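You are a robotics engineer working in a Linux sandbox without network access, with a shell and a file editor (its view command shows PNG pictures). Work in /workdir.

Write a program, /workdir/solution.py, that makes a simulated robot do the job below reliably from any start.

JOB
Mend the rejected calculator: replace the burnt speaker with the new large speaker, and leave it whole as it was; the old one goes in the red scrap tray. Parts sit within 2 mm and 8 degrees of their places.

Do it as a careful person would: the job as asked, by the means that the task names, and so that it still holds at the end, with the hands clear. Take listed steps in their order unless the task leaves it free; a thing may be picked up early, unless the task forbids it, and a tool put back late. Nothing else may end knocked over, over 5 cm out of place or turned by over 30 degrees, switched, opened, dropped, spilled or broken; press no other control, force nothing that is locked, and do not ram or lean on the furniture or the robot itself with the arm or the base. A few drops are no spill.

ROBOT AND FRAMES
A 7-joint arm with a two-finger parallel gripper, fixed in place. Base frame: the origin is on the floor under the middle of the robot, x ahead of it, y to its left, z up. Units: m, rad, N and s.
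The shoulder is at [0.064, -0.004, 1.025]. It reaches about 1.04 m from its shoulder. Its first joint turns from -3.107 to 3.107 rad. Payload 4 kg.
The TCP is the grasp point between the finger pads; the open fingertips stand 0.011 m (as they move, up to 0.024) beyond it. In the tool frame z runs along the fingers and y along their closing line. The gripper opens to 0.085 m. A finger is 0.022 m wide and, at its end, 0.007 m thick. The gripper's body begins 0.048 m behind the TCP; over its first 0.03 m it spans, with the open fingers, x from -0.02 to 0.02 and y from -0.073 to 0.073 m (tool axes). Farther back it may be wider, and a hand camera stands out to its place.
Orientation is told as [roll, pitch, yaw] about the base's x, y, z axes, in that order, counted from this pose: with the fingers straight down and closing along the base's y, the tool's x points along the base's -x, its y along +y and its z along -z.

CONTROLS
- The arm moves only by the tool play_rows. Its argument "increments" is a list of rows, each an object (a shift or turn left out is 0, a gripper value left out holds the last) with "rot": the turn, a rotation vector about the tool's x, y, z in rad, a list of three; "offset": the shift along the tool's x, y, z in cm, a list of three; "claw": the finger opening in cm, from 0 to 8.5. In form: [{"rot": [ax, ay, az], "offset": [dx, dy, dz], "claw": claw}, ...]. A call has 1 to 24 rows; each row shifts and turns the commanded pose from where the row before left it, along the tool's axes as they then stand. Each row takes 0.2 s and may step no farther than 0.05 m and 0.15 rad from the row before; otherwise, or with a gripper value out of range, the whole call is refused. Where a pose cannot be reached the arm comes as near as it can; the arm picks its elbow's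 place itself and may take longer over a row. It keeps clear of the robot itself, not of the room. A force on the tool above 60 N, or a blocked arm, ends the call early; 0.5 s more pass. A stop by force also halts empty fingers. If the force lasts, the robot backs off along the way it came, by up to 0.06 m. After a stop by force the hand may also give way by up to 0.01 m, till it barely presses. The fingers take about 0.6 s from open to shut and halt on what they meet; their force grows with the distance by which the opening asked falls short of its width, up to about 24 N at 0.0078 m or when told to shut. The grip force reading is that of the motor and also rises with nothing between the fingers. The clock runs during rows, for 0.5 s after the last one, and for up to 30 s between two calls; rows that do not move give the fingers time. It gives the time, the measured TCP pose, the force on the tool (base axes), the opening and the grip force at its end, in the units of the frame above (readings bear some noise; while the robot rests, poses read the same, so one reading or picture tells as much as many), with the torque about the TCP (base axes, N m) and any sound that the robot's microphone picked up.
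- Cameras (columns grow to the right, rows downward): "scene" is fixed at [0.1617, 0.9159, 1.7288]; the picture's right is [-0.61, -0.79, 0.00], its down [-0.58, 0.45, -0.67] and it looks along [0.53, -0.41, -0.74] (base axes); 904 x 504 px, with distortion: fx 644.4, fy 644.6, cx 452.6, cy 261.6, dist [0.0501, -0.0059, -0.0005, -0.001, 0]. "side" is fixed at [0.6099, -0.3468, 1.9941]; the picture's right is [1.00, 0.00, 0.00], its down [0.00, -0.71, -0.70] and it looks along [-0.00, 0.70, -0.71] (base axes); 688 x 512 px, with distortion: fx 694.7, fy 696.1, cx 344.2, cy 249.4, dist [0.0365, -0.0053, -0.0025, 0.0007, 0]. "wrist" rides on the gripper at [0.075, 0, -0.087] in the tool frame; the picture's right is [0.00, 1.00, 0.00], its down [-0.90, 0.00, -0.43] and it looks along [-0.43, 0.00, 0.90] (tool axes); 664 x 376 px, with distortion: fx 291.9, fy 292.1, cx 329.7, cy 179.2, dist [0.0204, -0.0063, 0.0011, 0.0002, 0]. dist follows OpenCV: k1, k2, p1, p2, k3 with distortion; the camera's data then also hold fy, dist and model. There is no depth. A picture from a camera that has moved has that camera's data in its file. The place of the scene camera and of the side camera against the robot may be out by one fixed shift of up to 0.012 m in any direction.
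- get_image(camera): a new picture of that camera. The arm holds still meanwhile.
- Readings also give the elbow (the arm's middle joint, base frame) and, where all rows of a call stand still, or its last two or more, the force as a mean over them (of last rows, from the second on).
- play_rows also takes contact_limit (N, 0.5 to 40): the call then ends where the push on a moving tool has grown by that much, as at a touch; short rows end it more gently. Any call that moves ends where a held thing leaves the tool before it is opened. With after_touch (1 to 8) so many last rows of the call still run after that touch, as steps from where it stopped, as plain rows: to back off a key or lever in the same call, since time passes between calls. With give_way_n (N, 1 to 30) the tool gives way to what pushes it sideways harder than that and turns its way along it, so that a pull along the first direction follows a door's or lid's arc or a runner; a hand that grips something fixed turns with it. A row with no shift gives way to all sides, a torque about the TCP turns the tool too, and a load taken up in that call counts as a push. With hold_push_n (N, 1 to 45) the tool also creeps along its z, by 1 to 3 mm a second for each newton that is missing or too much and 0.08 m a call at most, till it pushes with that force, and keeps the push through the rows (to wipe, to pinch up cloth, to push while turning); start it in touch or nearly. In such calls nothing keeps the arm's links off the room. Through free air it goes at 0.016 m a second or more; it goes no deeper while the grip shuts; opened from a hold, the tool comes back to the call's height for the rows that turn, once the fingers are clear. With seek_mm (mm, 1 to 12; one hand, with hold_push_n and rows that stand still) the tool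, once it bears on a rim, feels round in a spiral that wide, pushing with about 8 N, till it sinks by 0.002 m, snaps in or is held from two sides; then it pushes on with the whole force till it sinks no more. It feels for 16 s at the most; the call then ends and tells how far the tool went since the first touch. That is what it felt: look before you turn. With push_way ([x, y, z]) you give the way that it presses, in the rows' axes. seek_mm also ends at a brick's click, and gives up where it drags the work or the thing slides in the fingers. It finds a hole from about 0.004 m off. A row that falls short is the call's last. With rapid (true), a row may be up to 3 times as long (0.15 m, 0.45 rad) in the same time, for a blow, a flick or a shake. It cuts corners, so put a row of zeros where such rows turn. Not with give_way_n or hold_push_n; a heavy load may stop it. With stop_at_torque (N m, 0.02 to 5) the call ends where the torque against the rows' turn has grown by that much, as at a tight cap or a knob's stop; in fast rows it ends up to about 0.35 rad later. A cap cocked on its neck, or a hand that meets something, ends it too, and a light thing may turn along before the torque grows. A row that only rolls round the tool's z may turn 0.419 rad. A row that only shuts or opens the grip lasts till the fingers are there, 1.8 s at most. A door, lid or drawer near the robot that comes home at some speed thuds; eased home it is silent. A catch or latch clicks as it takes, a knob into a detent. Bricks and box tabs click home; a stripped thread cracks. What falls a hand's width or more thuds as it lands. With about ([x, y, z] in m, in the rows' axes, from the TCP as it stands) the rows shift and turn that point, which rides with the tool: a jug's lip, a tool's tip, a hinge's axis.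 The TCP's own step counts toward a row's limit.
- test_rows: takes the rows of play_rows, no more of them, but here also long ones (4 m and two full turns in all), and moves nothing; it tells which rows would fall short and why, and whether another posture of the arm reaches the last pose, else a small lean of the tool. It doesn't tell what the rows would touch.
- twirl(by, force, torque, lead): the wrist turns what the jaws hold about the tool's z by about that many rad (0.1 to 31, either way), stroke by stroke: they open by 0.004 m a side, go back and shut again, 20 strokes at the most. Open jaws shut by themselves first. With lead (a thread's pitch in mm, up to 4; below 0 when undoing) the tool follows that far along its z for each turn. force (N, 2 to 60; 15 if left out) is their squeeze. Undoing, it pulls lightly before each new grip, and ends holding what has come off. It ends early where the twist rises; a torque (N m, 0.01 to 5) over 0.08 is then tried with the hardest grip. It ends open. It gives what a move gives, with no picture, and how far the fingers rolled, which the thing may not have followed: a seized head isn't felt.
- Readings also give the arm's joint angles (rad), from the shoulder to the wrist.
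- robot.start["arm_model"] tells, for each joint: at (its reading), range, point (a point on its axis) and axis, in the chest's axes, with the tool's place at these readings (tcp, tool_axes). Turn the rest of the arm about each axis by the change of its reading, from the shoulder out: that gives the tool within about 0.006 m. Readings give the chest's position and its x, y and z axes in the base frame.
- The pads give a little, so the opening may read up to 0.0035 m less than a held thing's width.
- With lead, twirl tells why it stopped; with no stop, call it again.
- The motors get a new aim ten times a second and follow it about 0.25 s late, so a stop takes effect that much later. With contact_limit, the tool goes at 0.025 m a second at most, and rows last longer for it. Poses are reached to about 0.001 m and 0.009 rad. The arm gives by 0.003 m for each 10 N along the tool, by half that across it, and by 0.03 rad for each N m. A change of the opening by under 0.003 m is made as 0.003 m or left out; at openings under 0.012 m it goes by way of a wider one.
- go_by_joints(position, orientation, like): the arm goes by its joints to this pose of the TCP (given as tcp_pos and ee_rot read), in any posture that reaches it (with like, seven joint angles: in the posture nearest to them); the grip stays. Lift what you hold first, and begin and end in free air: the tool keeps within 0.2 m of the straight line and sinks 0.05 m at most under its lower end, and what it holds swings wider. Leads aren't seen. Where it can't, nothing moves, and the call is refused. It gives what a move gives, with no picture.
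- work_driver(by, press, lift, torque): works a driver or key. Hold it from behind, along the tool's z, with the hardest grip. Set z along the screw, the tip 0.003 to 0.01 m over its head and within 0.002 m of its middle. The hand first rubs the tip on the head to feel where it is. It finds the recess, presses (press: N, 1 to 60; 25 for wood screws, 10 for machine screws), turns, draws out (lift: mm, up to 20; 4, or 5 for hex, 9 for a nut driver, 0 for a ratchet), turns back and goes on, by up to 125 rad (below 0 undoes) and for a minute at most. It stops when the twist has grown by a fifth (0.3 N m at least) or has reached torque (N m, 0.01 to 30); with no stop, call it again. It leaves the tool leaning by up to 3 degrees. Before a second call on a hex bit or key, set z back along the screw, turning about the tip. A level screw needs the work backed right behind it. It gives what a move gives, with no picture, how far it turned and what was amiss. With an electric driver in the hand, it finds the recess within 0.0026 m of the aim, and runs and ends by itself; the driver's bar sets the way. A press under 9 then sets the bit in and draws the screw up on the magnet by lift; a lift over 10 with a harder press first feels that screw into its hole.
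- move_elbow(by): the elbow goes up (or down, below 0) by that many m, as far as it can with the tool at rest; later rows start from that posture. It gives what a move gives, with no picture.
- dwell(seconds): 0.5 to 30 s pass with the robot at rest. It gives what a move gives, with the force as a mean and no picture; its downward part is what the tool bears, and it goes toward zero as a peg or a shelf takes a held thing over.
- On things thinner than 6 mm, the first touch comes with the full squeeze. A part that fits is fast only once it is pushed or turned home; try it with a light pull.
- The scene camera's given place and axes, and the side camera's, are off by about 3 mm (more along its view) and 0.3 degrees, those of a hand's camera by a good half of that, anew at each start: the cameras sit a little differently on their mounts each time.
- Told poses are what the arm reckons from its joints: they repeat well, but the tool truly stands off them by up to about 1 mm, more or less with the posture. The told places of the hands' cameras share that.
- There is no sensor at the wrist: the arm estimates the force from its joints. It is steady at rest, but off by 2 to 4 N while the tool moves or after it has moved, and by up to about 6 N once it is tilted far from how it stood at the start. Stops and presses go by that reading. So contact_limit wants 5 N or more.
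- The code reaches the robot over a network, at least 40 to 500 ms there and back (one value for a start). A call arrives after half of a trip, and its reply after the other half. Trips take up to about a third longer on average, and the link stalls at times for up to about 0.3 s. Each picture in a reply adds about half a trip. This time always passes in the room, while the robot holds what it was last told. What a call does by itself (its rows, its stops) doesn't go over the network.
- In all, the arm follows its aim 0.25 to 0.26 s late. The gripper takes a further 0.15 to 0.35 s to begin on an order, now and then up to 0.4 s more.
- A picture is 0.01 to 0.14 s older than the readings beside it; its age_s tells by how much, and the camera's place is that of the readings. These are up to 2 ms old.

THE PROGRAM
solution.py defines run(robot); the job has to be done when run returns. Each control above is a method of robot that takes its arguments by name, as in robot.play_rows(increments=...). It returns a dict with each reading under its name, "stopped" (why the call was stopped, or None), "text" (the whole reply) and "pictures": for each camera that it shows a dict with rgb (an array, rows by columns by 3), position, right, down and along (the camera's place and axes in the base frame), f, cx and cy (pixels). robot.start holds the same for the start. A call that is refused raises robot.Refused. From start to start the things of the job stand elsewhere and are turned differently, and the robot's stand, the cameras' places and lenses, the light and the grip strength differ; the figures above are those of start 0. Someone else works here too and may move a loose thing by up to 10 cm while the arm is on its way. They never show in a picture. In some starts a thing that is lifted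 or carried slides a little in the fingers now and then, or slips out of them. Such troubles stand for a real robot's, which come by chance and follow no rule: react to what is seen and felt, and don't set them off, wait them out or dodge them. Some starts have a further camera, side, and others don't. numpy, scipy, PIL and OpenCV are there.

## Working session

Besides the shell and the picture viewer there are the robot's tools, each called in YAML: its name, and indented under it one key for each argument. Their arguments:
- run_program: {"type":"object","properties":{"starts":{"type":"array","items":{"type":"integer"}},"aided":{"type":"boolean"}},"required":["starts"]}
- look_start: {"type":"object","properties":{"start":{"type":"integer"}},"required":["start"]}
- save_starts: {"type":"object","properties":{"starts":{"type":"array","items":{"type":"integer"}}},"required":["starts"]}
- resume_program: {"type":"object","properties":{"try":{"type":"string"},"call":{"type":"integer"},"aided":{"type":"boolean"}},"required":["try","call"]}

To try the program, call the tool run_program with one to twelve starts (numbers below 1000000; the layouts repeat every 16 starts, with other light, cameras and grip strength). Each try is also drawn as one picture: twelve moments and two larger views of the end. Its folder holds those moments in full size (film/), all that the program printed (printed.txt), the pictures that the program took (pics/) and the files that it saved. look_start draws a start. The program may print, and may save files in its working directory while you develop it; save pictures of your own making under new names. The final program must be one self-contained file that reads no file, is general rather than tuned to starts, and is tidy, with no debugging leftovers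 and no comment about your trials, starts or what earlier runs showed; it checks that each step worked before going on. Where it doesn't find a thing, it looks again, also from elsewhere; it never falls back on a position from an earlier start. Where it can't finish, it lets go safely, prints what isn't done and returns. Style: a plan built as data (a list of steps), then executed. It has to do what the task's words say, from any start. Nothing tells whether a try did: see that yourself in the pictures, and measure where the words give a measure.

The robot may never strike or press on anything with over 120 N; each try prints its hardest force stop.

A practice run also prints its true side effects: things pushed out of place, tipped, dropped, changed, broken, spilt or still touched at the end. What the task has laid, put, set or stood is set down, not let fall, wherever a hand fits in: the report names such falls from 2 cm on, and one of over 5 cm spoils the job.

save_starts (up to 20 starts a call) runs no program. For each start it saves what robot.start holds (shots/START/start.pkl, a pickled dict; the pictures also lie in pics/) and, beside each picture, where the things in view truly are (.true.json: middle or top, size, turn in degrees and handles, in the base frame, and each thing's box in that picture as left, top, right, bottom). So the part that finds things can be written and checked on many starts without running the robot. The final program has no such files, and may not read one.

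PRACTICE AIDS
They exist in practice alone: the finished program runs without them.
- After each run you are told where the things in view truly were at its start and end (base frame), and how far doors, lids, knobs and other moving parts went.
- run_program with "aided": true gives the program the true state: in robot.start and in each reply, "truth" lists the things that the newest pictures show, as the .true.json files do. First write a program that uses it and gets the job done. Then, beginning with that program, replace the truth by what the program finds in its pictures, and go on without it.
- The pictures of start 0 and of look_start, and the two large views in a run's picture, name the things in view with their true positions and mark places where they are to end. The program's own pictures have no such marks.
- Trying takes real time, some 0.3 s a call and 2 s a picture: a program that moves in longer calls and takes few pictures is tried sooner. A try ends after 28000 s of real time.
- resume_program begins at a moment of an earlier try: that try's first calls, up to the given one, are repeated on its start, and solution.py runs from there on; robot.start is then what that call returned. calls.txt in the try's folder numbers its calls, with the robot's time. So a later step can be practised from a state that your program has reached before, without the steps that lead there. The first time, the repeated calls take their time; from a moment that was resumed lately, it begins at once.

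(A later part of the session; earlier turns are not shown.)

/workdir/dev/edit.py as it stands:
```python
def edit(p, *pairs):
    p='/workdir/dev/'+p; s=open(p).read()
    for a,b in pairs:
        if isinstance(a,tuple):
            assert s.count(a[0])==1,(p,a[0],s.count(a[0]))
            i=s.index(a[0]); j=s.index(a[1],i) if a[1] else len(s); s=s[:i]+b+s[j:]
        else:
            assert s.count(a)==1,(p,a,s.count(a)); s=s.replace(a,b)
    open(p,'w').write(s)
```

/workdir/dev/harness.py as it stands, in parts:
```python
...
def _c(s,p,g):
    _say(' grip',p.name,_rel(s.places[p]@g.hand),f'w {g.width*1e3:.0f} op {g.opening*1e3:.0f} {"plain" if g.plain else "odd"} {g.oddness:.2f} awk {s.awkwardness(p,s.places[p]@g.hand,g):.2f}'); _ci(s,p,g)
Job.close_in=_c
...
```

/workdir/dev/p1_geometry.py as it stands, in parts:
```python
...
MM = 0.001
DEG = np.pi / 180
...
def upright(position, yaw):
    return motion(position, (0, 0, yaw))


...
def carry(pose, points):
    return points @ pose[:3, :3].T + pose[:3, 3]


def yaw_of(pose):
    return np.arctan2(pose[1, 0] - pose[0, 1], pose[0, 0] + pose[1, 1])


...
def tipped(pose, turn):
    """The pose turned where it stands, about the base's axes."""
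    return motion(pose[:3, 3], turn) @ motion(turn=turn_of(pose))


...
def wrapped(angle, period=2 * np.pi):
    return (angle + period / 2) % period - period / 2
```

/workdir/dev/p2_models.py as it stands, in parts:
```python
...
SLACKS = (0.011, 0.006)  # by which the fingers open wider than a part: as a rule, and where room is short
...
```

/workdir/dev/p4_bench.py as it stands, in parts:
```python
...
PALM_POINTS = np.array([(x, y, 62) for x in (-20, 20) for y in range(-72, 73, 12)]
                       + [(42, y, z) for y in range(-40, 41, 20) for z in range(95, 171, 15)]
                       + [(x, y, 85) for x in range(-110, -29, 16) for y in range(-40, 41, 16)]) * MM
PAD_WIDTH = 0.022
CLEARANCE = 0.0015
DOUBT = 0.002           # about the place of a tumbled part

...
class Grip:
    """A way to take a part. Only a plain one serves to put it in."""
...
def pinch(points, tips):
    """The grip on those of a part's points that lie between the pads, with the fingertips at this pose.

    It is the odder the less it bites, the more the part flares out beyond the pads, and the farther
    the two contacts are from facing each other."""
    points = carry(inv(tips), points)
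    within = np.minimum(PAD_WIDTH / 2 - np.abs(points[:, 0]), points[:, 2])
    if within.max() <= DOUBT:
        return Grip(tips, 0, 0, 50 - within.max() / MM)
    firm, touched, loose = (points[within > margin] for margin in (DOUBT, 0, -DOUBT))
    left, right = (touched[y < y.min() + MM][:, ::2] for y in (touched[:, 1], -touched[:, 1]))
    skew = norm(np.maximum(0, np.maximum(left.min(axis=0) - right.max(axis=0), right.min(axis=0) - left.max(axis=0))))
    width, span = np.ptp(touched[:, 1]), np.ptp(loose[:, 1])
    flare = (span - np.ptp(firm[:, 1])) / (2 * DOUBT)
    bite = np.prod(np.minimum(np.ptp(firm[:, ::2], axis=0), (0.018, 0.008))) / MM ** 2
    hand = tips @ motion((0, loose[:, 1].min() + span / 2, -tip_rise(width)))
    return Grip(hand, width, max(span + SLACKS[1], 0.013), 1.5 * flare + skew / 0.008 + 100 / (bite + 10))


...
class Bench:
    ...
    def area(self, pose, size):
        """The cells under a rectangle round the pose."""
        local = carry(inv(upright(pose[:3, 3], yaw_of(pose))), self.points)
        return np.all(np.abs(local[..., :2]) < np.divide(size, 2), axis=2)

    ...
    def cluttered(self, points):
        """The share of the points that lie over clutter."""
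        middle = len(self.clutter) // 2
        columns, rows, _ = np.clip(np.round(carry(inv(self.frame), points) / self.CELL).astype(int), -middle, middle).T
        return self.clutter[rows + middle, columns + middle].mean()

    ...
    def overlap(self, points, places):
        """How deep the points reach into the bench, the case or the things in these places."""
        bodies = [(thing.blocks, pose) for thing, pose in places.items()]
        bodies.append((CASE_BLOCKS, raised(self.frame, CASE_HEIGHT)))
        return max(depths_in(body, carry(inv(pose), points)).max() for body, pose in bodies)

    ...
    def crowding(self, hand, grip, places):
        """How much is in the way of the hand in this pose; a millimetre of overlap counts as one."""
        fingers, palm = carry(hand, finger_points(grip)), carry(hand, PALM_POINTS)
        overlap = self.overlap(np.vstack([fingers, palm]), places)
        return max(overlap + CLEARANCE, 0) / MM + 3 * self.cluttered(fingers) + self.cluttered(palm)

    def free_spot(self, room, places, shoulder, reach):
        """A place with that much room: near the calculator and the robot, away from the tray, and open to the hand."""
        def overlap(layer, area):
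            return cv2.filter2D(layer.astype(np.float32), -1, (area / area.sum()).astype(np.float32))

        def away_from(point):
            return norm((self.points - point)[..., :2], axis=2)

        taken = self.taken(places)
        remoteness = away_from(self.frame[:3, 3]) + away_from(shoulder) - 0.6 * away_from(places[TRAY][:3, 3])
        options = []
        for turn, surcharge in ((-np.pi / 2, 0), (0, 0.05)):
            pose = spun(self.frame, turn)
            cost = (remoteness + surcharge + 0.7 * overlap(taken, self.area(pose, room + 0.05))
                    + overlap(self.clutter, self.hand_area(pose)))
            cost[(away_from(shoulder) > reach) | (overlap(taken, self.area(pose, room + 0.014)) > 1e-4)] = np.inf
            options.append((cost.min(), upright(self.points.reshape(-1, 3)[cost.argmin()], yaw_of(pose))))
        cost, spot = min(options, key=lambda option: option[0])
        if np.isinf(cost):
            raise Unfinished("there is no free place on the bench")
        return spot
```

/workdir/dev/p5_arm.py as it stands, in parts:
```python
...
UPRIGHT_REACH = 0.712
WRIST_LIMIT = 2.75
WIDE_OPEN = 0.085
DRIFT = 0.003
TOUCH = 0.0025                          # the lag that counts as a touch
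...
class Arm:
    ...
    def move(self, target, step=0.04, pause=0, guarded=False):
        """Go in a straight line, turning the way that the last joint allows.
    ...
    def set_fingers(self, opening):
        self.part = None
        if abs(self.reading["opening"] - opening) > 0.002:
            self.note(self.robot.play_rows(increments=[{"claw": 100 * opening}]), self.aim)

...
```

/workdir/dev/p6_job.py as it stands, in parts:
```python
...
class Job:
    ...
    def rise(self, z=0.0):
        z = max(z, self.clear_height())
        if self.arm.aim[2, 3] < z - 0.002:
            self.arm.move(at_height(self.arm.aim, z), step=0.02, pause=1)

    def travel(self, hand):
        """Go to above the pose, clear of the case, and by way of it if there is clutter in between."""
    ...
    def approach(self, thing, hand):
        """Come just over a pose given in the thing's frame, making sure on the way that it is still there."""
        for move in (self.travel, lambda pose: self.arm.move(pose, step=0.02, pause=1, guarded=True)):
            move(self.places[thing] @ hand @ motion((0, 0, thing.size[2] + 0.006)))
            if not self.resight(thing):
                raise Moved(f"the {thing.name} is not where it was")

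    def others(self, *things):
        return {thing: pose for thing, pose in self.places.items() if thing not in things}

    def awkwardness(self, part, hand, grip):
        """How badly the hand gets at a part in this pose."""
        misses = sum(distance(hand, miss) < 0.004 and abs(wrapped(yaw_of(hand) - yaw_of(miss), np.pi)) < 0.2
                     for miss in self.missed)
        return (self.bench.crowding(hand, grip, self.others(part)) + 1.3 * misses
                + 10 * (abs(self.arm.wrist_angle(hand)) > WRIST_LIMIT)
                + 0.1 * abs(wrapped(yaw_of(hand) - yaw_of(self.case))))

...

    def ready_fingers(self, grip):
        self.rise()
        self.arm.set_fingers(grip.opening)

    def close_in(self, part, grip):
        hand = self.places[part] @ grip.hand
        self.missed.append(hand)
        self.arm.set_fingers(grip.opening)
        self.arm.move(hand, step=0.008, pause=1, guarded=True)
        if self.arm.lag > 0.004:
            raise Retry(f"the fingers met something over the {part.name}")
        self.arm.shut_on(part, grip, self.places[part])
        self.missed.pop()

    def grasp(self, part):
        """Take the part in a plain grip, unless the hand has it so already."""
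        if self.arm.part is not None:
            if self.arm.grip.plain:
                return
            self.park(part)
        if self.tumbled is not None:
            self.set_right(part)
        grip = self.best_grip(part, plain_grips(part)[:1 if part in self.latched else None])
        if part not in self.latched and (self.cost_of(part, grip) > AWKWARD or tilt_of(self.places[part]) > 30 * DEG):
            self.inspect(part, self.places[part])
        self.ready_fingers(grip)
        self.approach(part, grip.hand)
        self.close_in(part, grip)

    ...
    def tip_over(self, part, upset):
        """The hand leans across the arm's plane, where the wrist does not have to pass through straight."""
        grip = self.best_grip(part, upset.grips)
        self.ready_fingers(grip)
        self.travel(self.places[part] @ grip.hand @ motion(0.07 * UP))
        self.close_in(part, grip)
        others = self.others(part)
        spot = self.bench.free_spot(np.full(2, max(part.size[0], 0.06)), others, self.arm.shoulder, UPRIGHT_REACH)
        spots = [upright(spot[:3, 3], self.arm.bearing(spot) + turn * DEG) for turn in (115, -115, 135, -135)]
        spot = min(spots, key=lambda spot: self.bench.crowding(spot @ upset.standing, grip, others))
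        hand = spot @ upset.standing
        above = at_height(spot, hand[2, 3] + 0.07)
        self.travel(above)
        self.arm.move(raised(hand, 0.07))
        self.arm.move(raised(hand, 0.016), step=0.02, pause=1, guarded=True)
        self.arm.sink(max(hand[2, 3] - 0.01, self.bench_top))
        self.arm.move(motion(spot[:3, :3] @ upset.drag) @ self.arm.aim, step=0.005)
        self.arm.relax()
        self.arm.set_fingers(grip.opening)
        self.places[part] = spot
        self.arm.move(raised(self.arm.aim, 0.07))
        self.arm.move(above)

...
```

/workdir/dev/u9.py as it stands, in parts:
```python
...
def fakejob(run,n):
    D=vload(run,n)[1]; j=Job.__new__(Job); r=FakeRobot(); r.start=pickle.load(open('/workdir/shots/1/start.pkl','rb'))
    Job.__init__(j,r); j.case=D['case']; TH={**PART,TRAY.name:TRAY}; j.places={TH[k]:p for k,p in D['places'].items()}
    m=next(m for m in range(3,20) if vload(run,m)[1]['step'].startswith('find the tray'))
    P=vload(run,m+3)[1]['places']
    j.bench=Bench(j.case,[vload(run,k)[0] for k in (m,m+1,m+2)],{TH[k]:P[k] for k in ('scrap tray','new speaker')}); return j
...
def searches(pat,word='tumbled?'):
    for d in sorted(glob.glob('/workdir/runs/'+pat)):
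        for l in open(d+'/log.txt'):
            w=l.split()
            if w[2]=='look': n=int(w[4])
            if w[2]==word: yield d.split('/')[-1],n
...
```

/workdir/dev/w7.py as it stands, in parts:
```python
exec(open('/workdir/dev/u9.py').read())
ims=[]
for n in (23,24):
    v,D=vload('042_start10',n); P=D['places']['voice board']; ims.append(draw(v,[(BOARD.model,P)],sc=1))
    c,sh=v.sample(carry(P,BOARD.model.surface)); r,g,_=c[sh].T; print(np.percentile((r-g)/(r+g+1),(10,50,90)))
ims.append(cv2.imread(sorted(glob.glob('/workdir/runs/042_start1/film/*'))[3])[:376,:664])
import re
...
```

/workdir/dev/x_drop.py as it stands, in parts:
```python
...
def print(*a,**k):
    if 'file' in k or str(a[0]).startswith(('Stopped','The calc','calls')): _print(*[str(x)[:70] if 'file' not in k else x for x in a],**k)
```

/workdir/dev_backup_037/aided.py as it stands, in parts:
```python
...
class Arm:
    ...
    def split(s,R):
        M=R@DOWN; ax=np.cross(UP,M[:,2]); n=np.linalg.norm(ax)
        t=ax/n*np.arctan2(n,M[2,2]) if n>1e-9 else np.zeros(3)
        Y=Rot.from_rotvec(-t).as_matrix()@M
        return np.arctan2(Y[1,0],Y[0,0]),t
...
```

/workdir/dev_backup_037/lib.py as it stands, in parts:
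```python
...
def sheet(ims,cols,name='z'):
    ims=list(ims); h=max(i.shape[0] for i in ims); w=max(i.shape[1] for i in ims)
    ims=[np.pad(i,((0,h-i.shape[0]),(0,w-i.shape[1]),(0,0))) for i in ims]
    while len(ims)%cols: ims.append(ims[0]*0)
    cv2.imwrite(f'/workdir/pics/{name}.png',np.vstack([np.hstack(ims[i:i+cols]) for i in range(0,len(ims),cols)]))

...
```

View /workdir/pics/z.png

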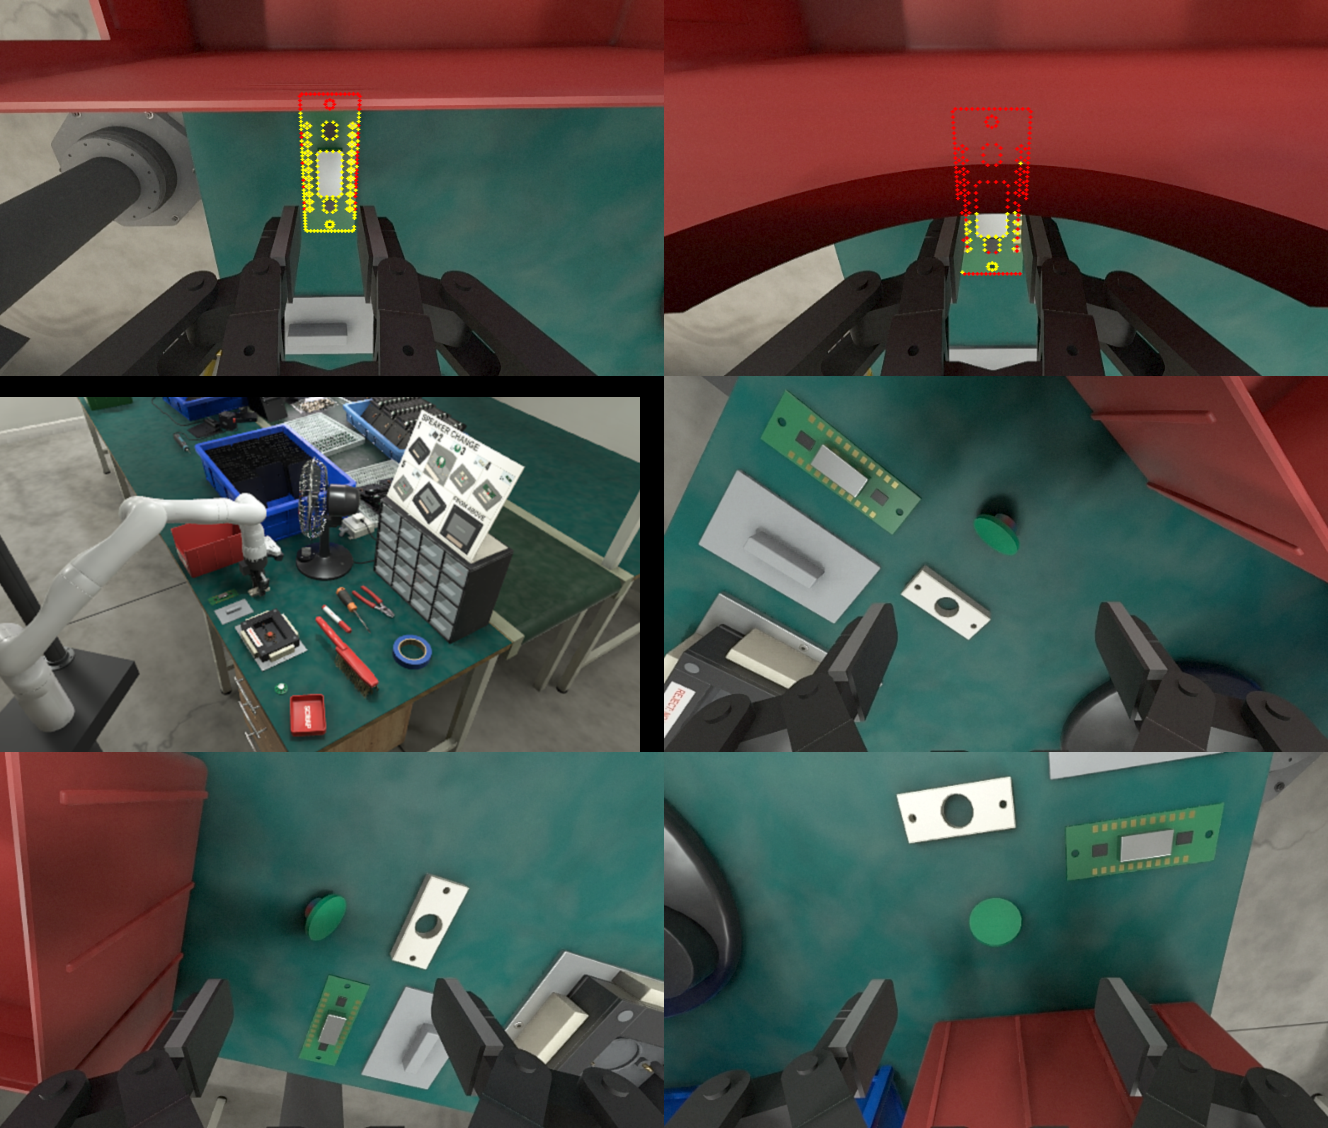

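```bash
cd /workdir; cat > dev/w8.py <<'E'
exec(open('/workdir/dev/u9.py').read())
def pose(j,txt):
    x,y,z,yw,lx,ly=map(float,re.findall(r'-?\d+\.\d',txt)[:6]); return j.case@tipped(upright(np.array([x,y,z])*MM,yw*DEG),(lx*DEG,ly*DEG,0))
for d in sorted(glob.glob('/workdir/runs/040*')+glob.glob('/workdir/runs/042_start1')+glob.glob('/workdir/runs/042_start10')):
    run=d.split('/')[-1]; j=fakejob(run,12); o=[]
    for l in open(d+'/log.txt'):
        w=l.split()
        if w[2]=='grip':
            H=pose(j,l[l.index('('):]); c=j.bench.cluttered(carry(H,PALM_POINTS))
            if c>0: o.append(f'{w[0]}{w[3][:3]}:{c:.2f}')
    print(run,*o[:14])
j=fakejob('042_start1',12); im=np.dstack([j.bench.clutter*255,j.bench.barred*255,j.bench.barred*0]).astype(np.uint8)[::-1]
j=fakejob('042_start10',12); im2=np.dstack([j.bench.clutter*255,j.bench.barred*255,j.bench.barred*0]).astype(np.uint8)[::-1]
sheet([cv2.resize(i,None,fx=2,fy=2,interpolation=0) for i in (im,im2)],2)
E
python3 dev/w8.py
```

```text
040_start158 124new:0.24
040_start159 126new:0.30 133new:0.36
040_start160 130new:0.05
040_start161
040_start162 130new:0.02 151ret:0.01
040_start163 196hat:0.01
040_start164 125new:0.15
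040_start165
040_start166 123new:0.13 143ret:0.01 190hat:0.01
040_start167 126new:0.03
040_start168 191hat:0.01
040_start169 128new:0.04
042_start1 50hat:0.01 132ret:0.03 249bur:0.26 300new:0.02 376new:0.27 405new:0.27 433new:0.02 474new:0.01 548new:0.01 624new:0.04 708new:0.26 736new:0.26 764new:0.01 848new:0.01
042_start10
```

View /workdir/pics/z.png

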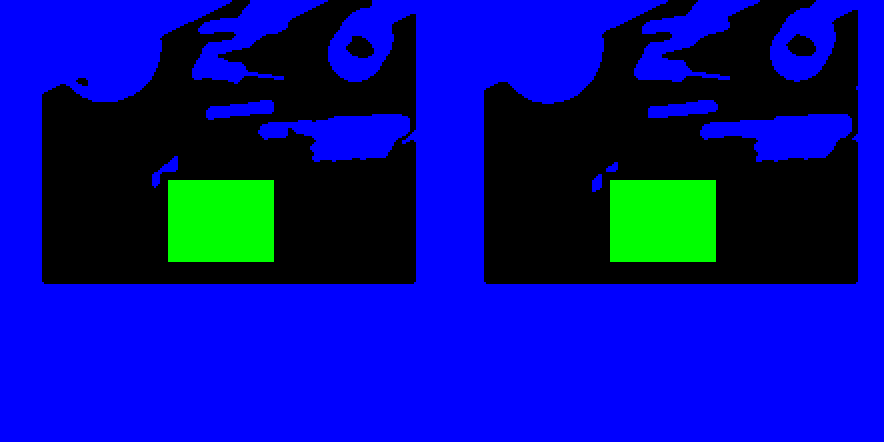

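```bash
cd /workdir; python3 - <<'E'
exec(open('/workdir/dev/edit.py').read())
edit('p5_arm.py',("WIDE_OPEN = 0.085\n",""))
edit('p4_bench.py',("PAD_WIDTH = 0.022\n","PAD_WIDTH = 0.022\nWIDE_OPEN = 0.085\n"),
("""    return Grip(hand, width, max(span + SLACKS[1], 0.013), 1.5 * flare + skew / 0.008 + 100 / (bite + 10))
""","""    opening = np.clip(span + SLACKS[1], 0.013, WIDE_OPEN)
    excess = max(span + SLACKS[1] - opening, 0) / MM
    return Grip(hand, width, opening, 1.5 * flare + skew / 0.008 + 100 / (bite + 10) + excess)
"""),
("+ 3 * self.cluttered(fingers) + self.cluttered(palm)","+ 3 * self.cluttered(fingers) + 2.5 * self.cluttered(palm)"),
('''    def free_spot(self, room, places, shoulder, reach):
        """A place with that much room: near the calculator and the robot, away from the tray, and open to the hand."""
''','''    def free_spot(self, room, places, shoulder, reach, all_round=False):
        """A place with that much room: near the calculator and the robot, and away from the tray.

        It is open to the hand as that will stand, or from all round."""
'''),
("""        options = []
""","""        if all_round:
            remoteness += 2 * overlap(self.clutter, self.area(self.frame, (0.3, 0.3)))
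        options = []
"""))
edit('p6_job.py',
("abs(wrapped(yaw_of(hand) - yaw_of(miss), np.pi)) < 0.2","abs(wrapped(yaw_of(hand) - yaw_of(miss))) < 0.2"),
(("    def ready_fingers(self","        if self.arm.lag > 0.004"),'''    def reach_for(self, part, grip):
        """From here on the grip counts as missed, until the fingers have the part."""
        self.missed.append(self.places[part] @ grip.hand)
        self.rise()
        self.arm.set_fingers(grip.opening)

    def close_in(self, part, grip):
        self.arm.move(self.places[part] @ grip.hand, step=0.008, pause=1, guarded=True)
'''),
("""        self.ready_fingers(grip)
        self.approach(part, grip.hand)""","""        self.reach_for(part, grip)
        self.approach(part, grip.hand)"""),
("""        self.ready_fingers(grip)
        self.travel(self.places""","""        self.reach_for(part, grip)
        self.travel(self.places"""),
("""        others = self.others(part)
        spot = self.bench.free_spot(np.full(2, max(part.size[0], 0.06)), others, self.arm.shoulder, UPRIGHT_REACH)
""","""        others, room = self.others(part), np.full(2, max(part.size[0], 0.06))
        spot = self.bench.free_spot(room, others, self.arm.shoulder, UPRIGHT_REACH, all_round=True)
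"""))
edit('harness.py',("awk {s.awkwardness(p,s.places[p]@g.hand,g):.2f}'","awk {s.awkwardness(p,s.places[p]@g.hand,g)-1.3:.2f}'"))
E
grep -n "set_fingers(grip.opening)" dev/p6_job.py; sed -n '/def approach/,/def others/p' dev/p6_job.py
```

```text
326:        self.arm.set_fingers(grip.opening)
406:        self.arm.set_fingers(grip.opening)
    def approach(self, thing, hand):
        """Come just over a pose given in the thing's frame, making sure on the way that it is still there."""
        for move in (self.travel, lambda pose: self.arm.move(pose, step=0.02, pause=1, guarded=True)):
            move(self.places[thing] @ hand @ motion((0, 0, thing.size[2] + 0.006)))
            if not self.resight(thing):
                raise Moved(f"the {thing.name} is not where it was")

    def others(self, *things):
```

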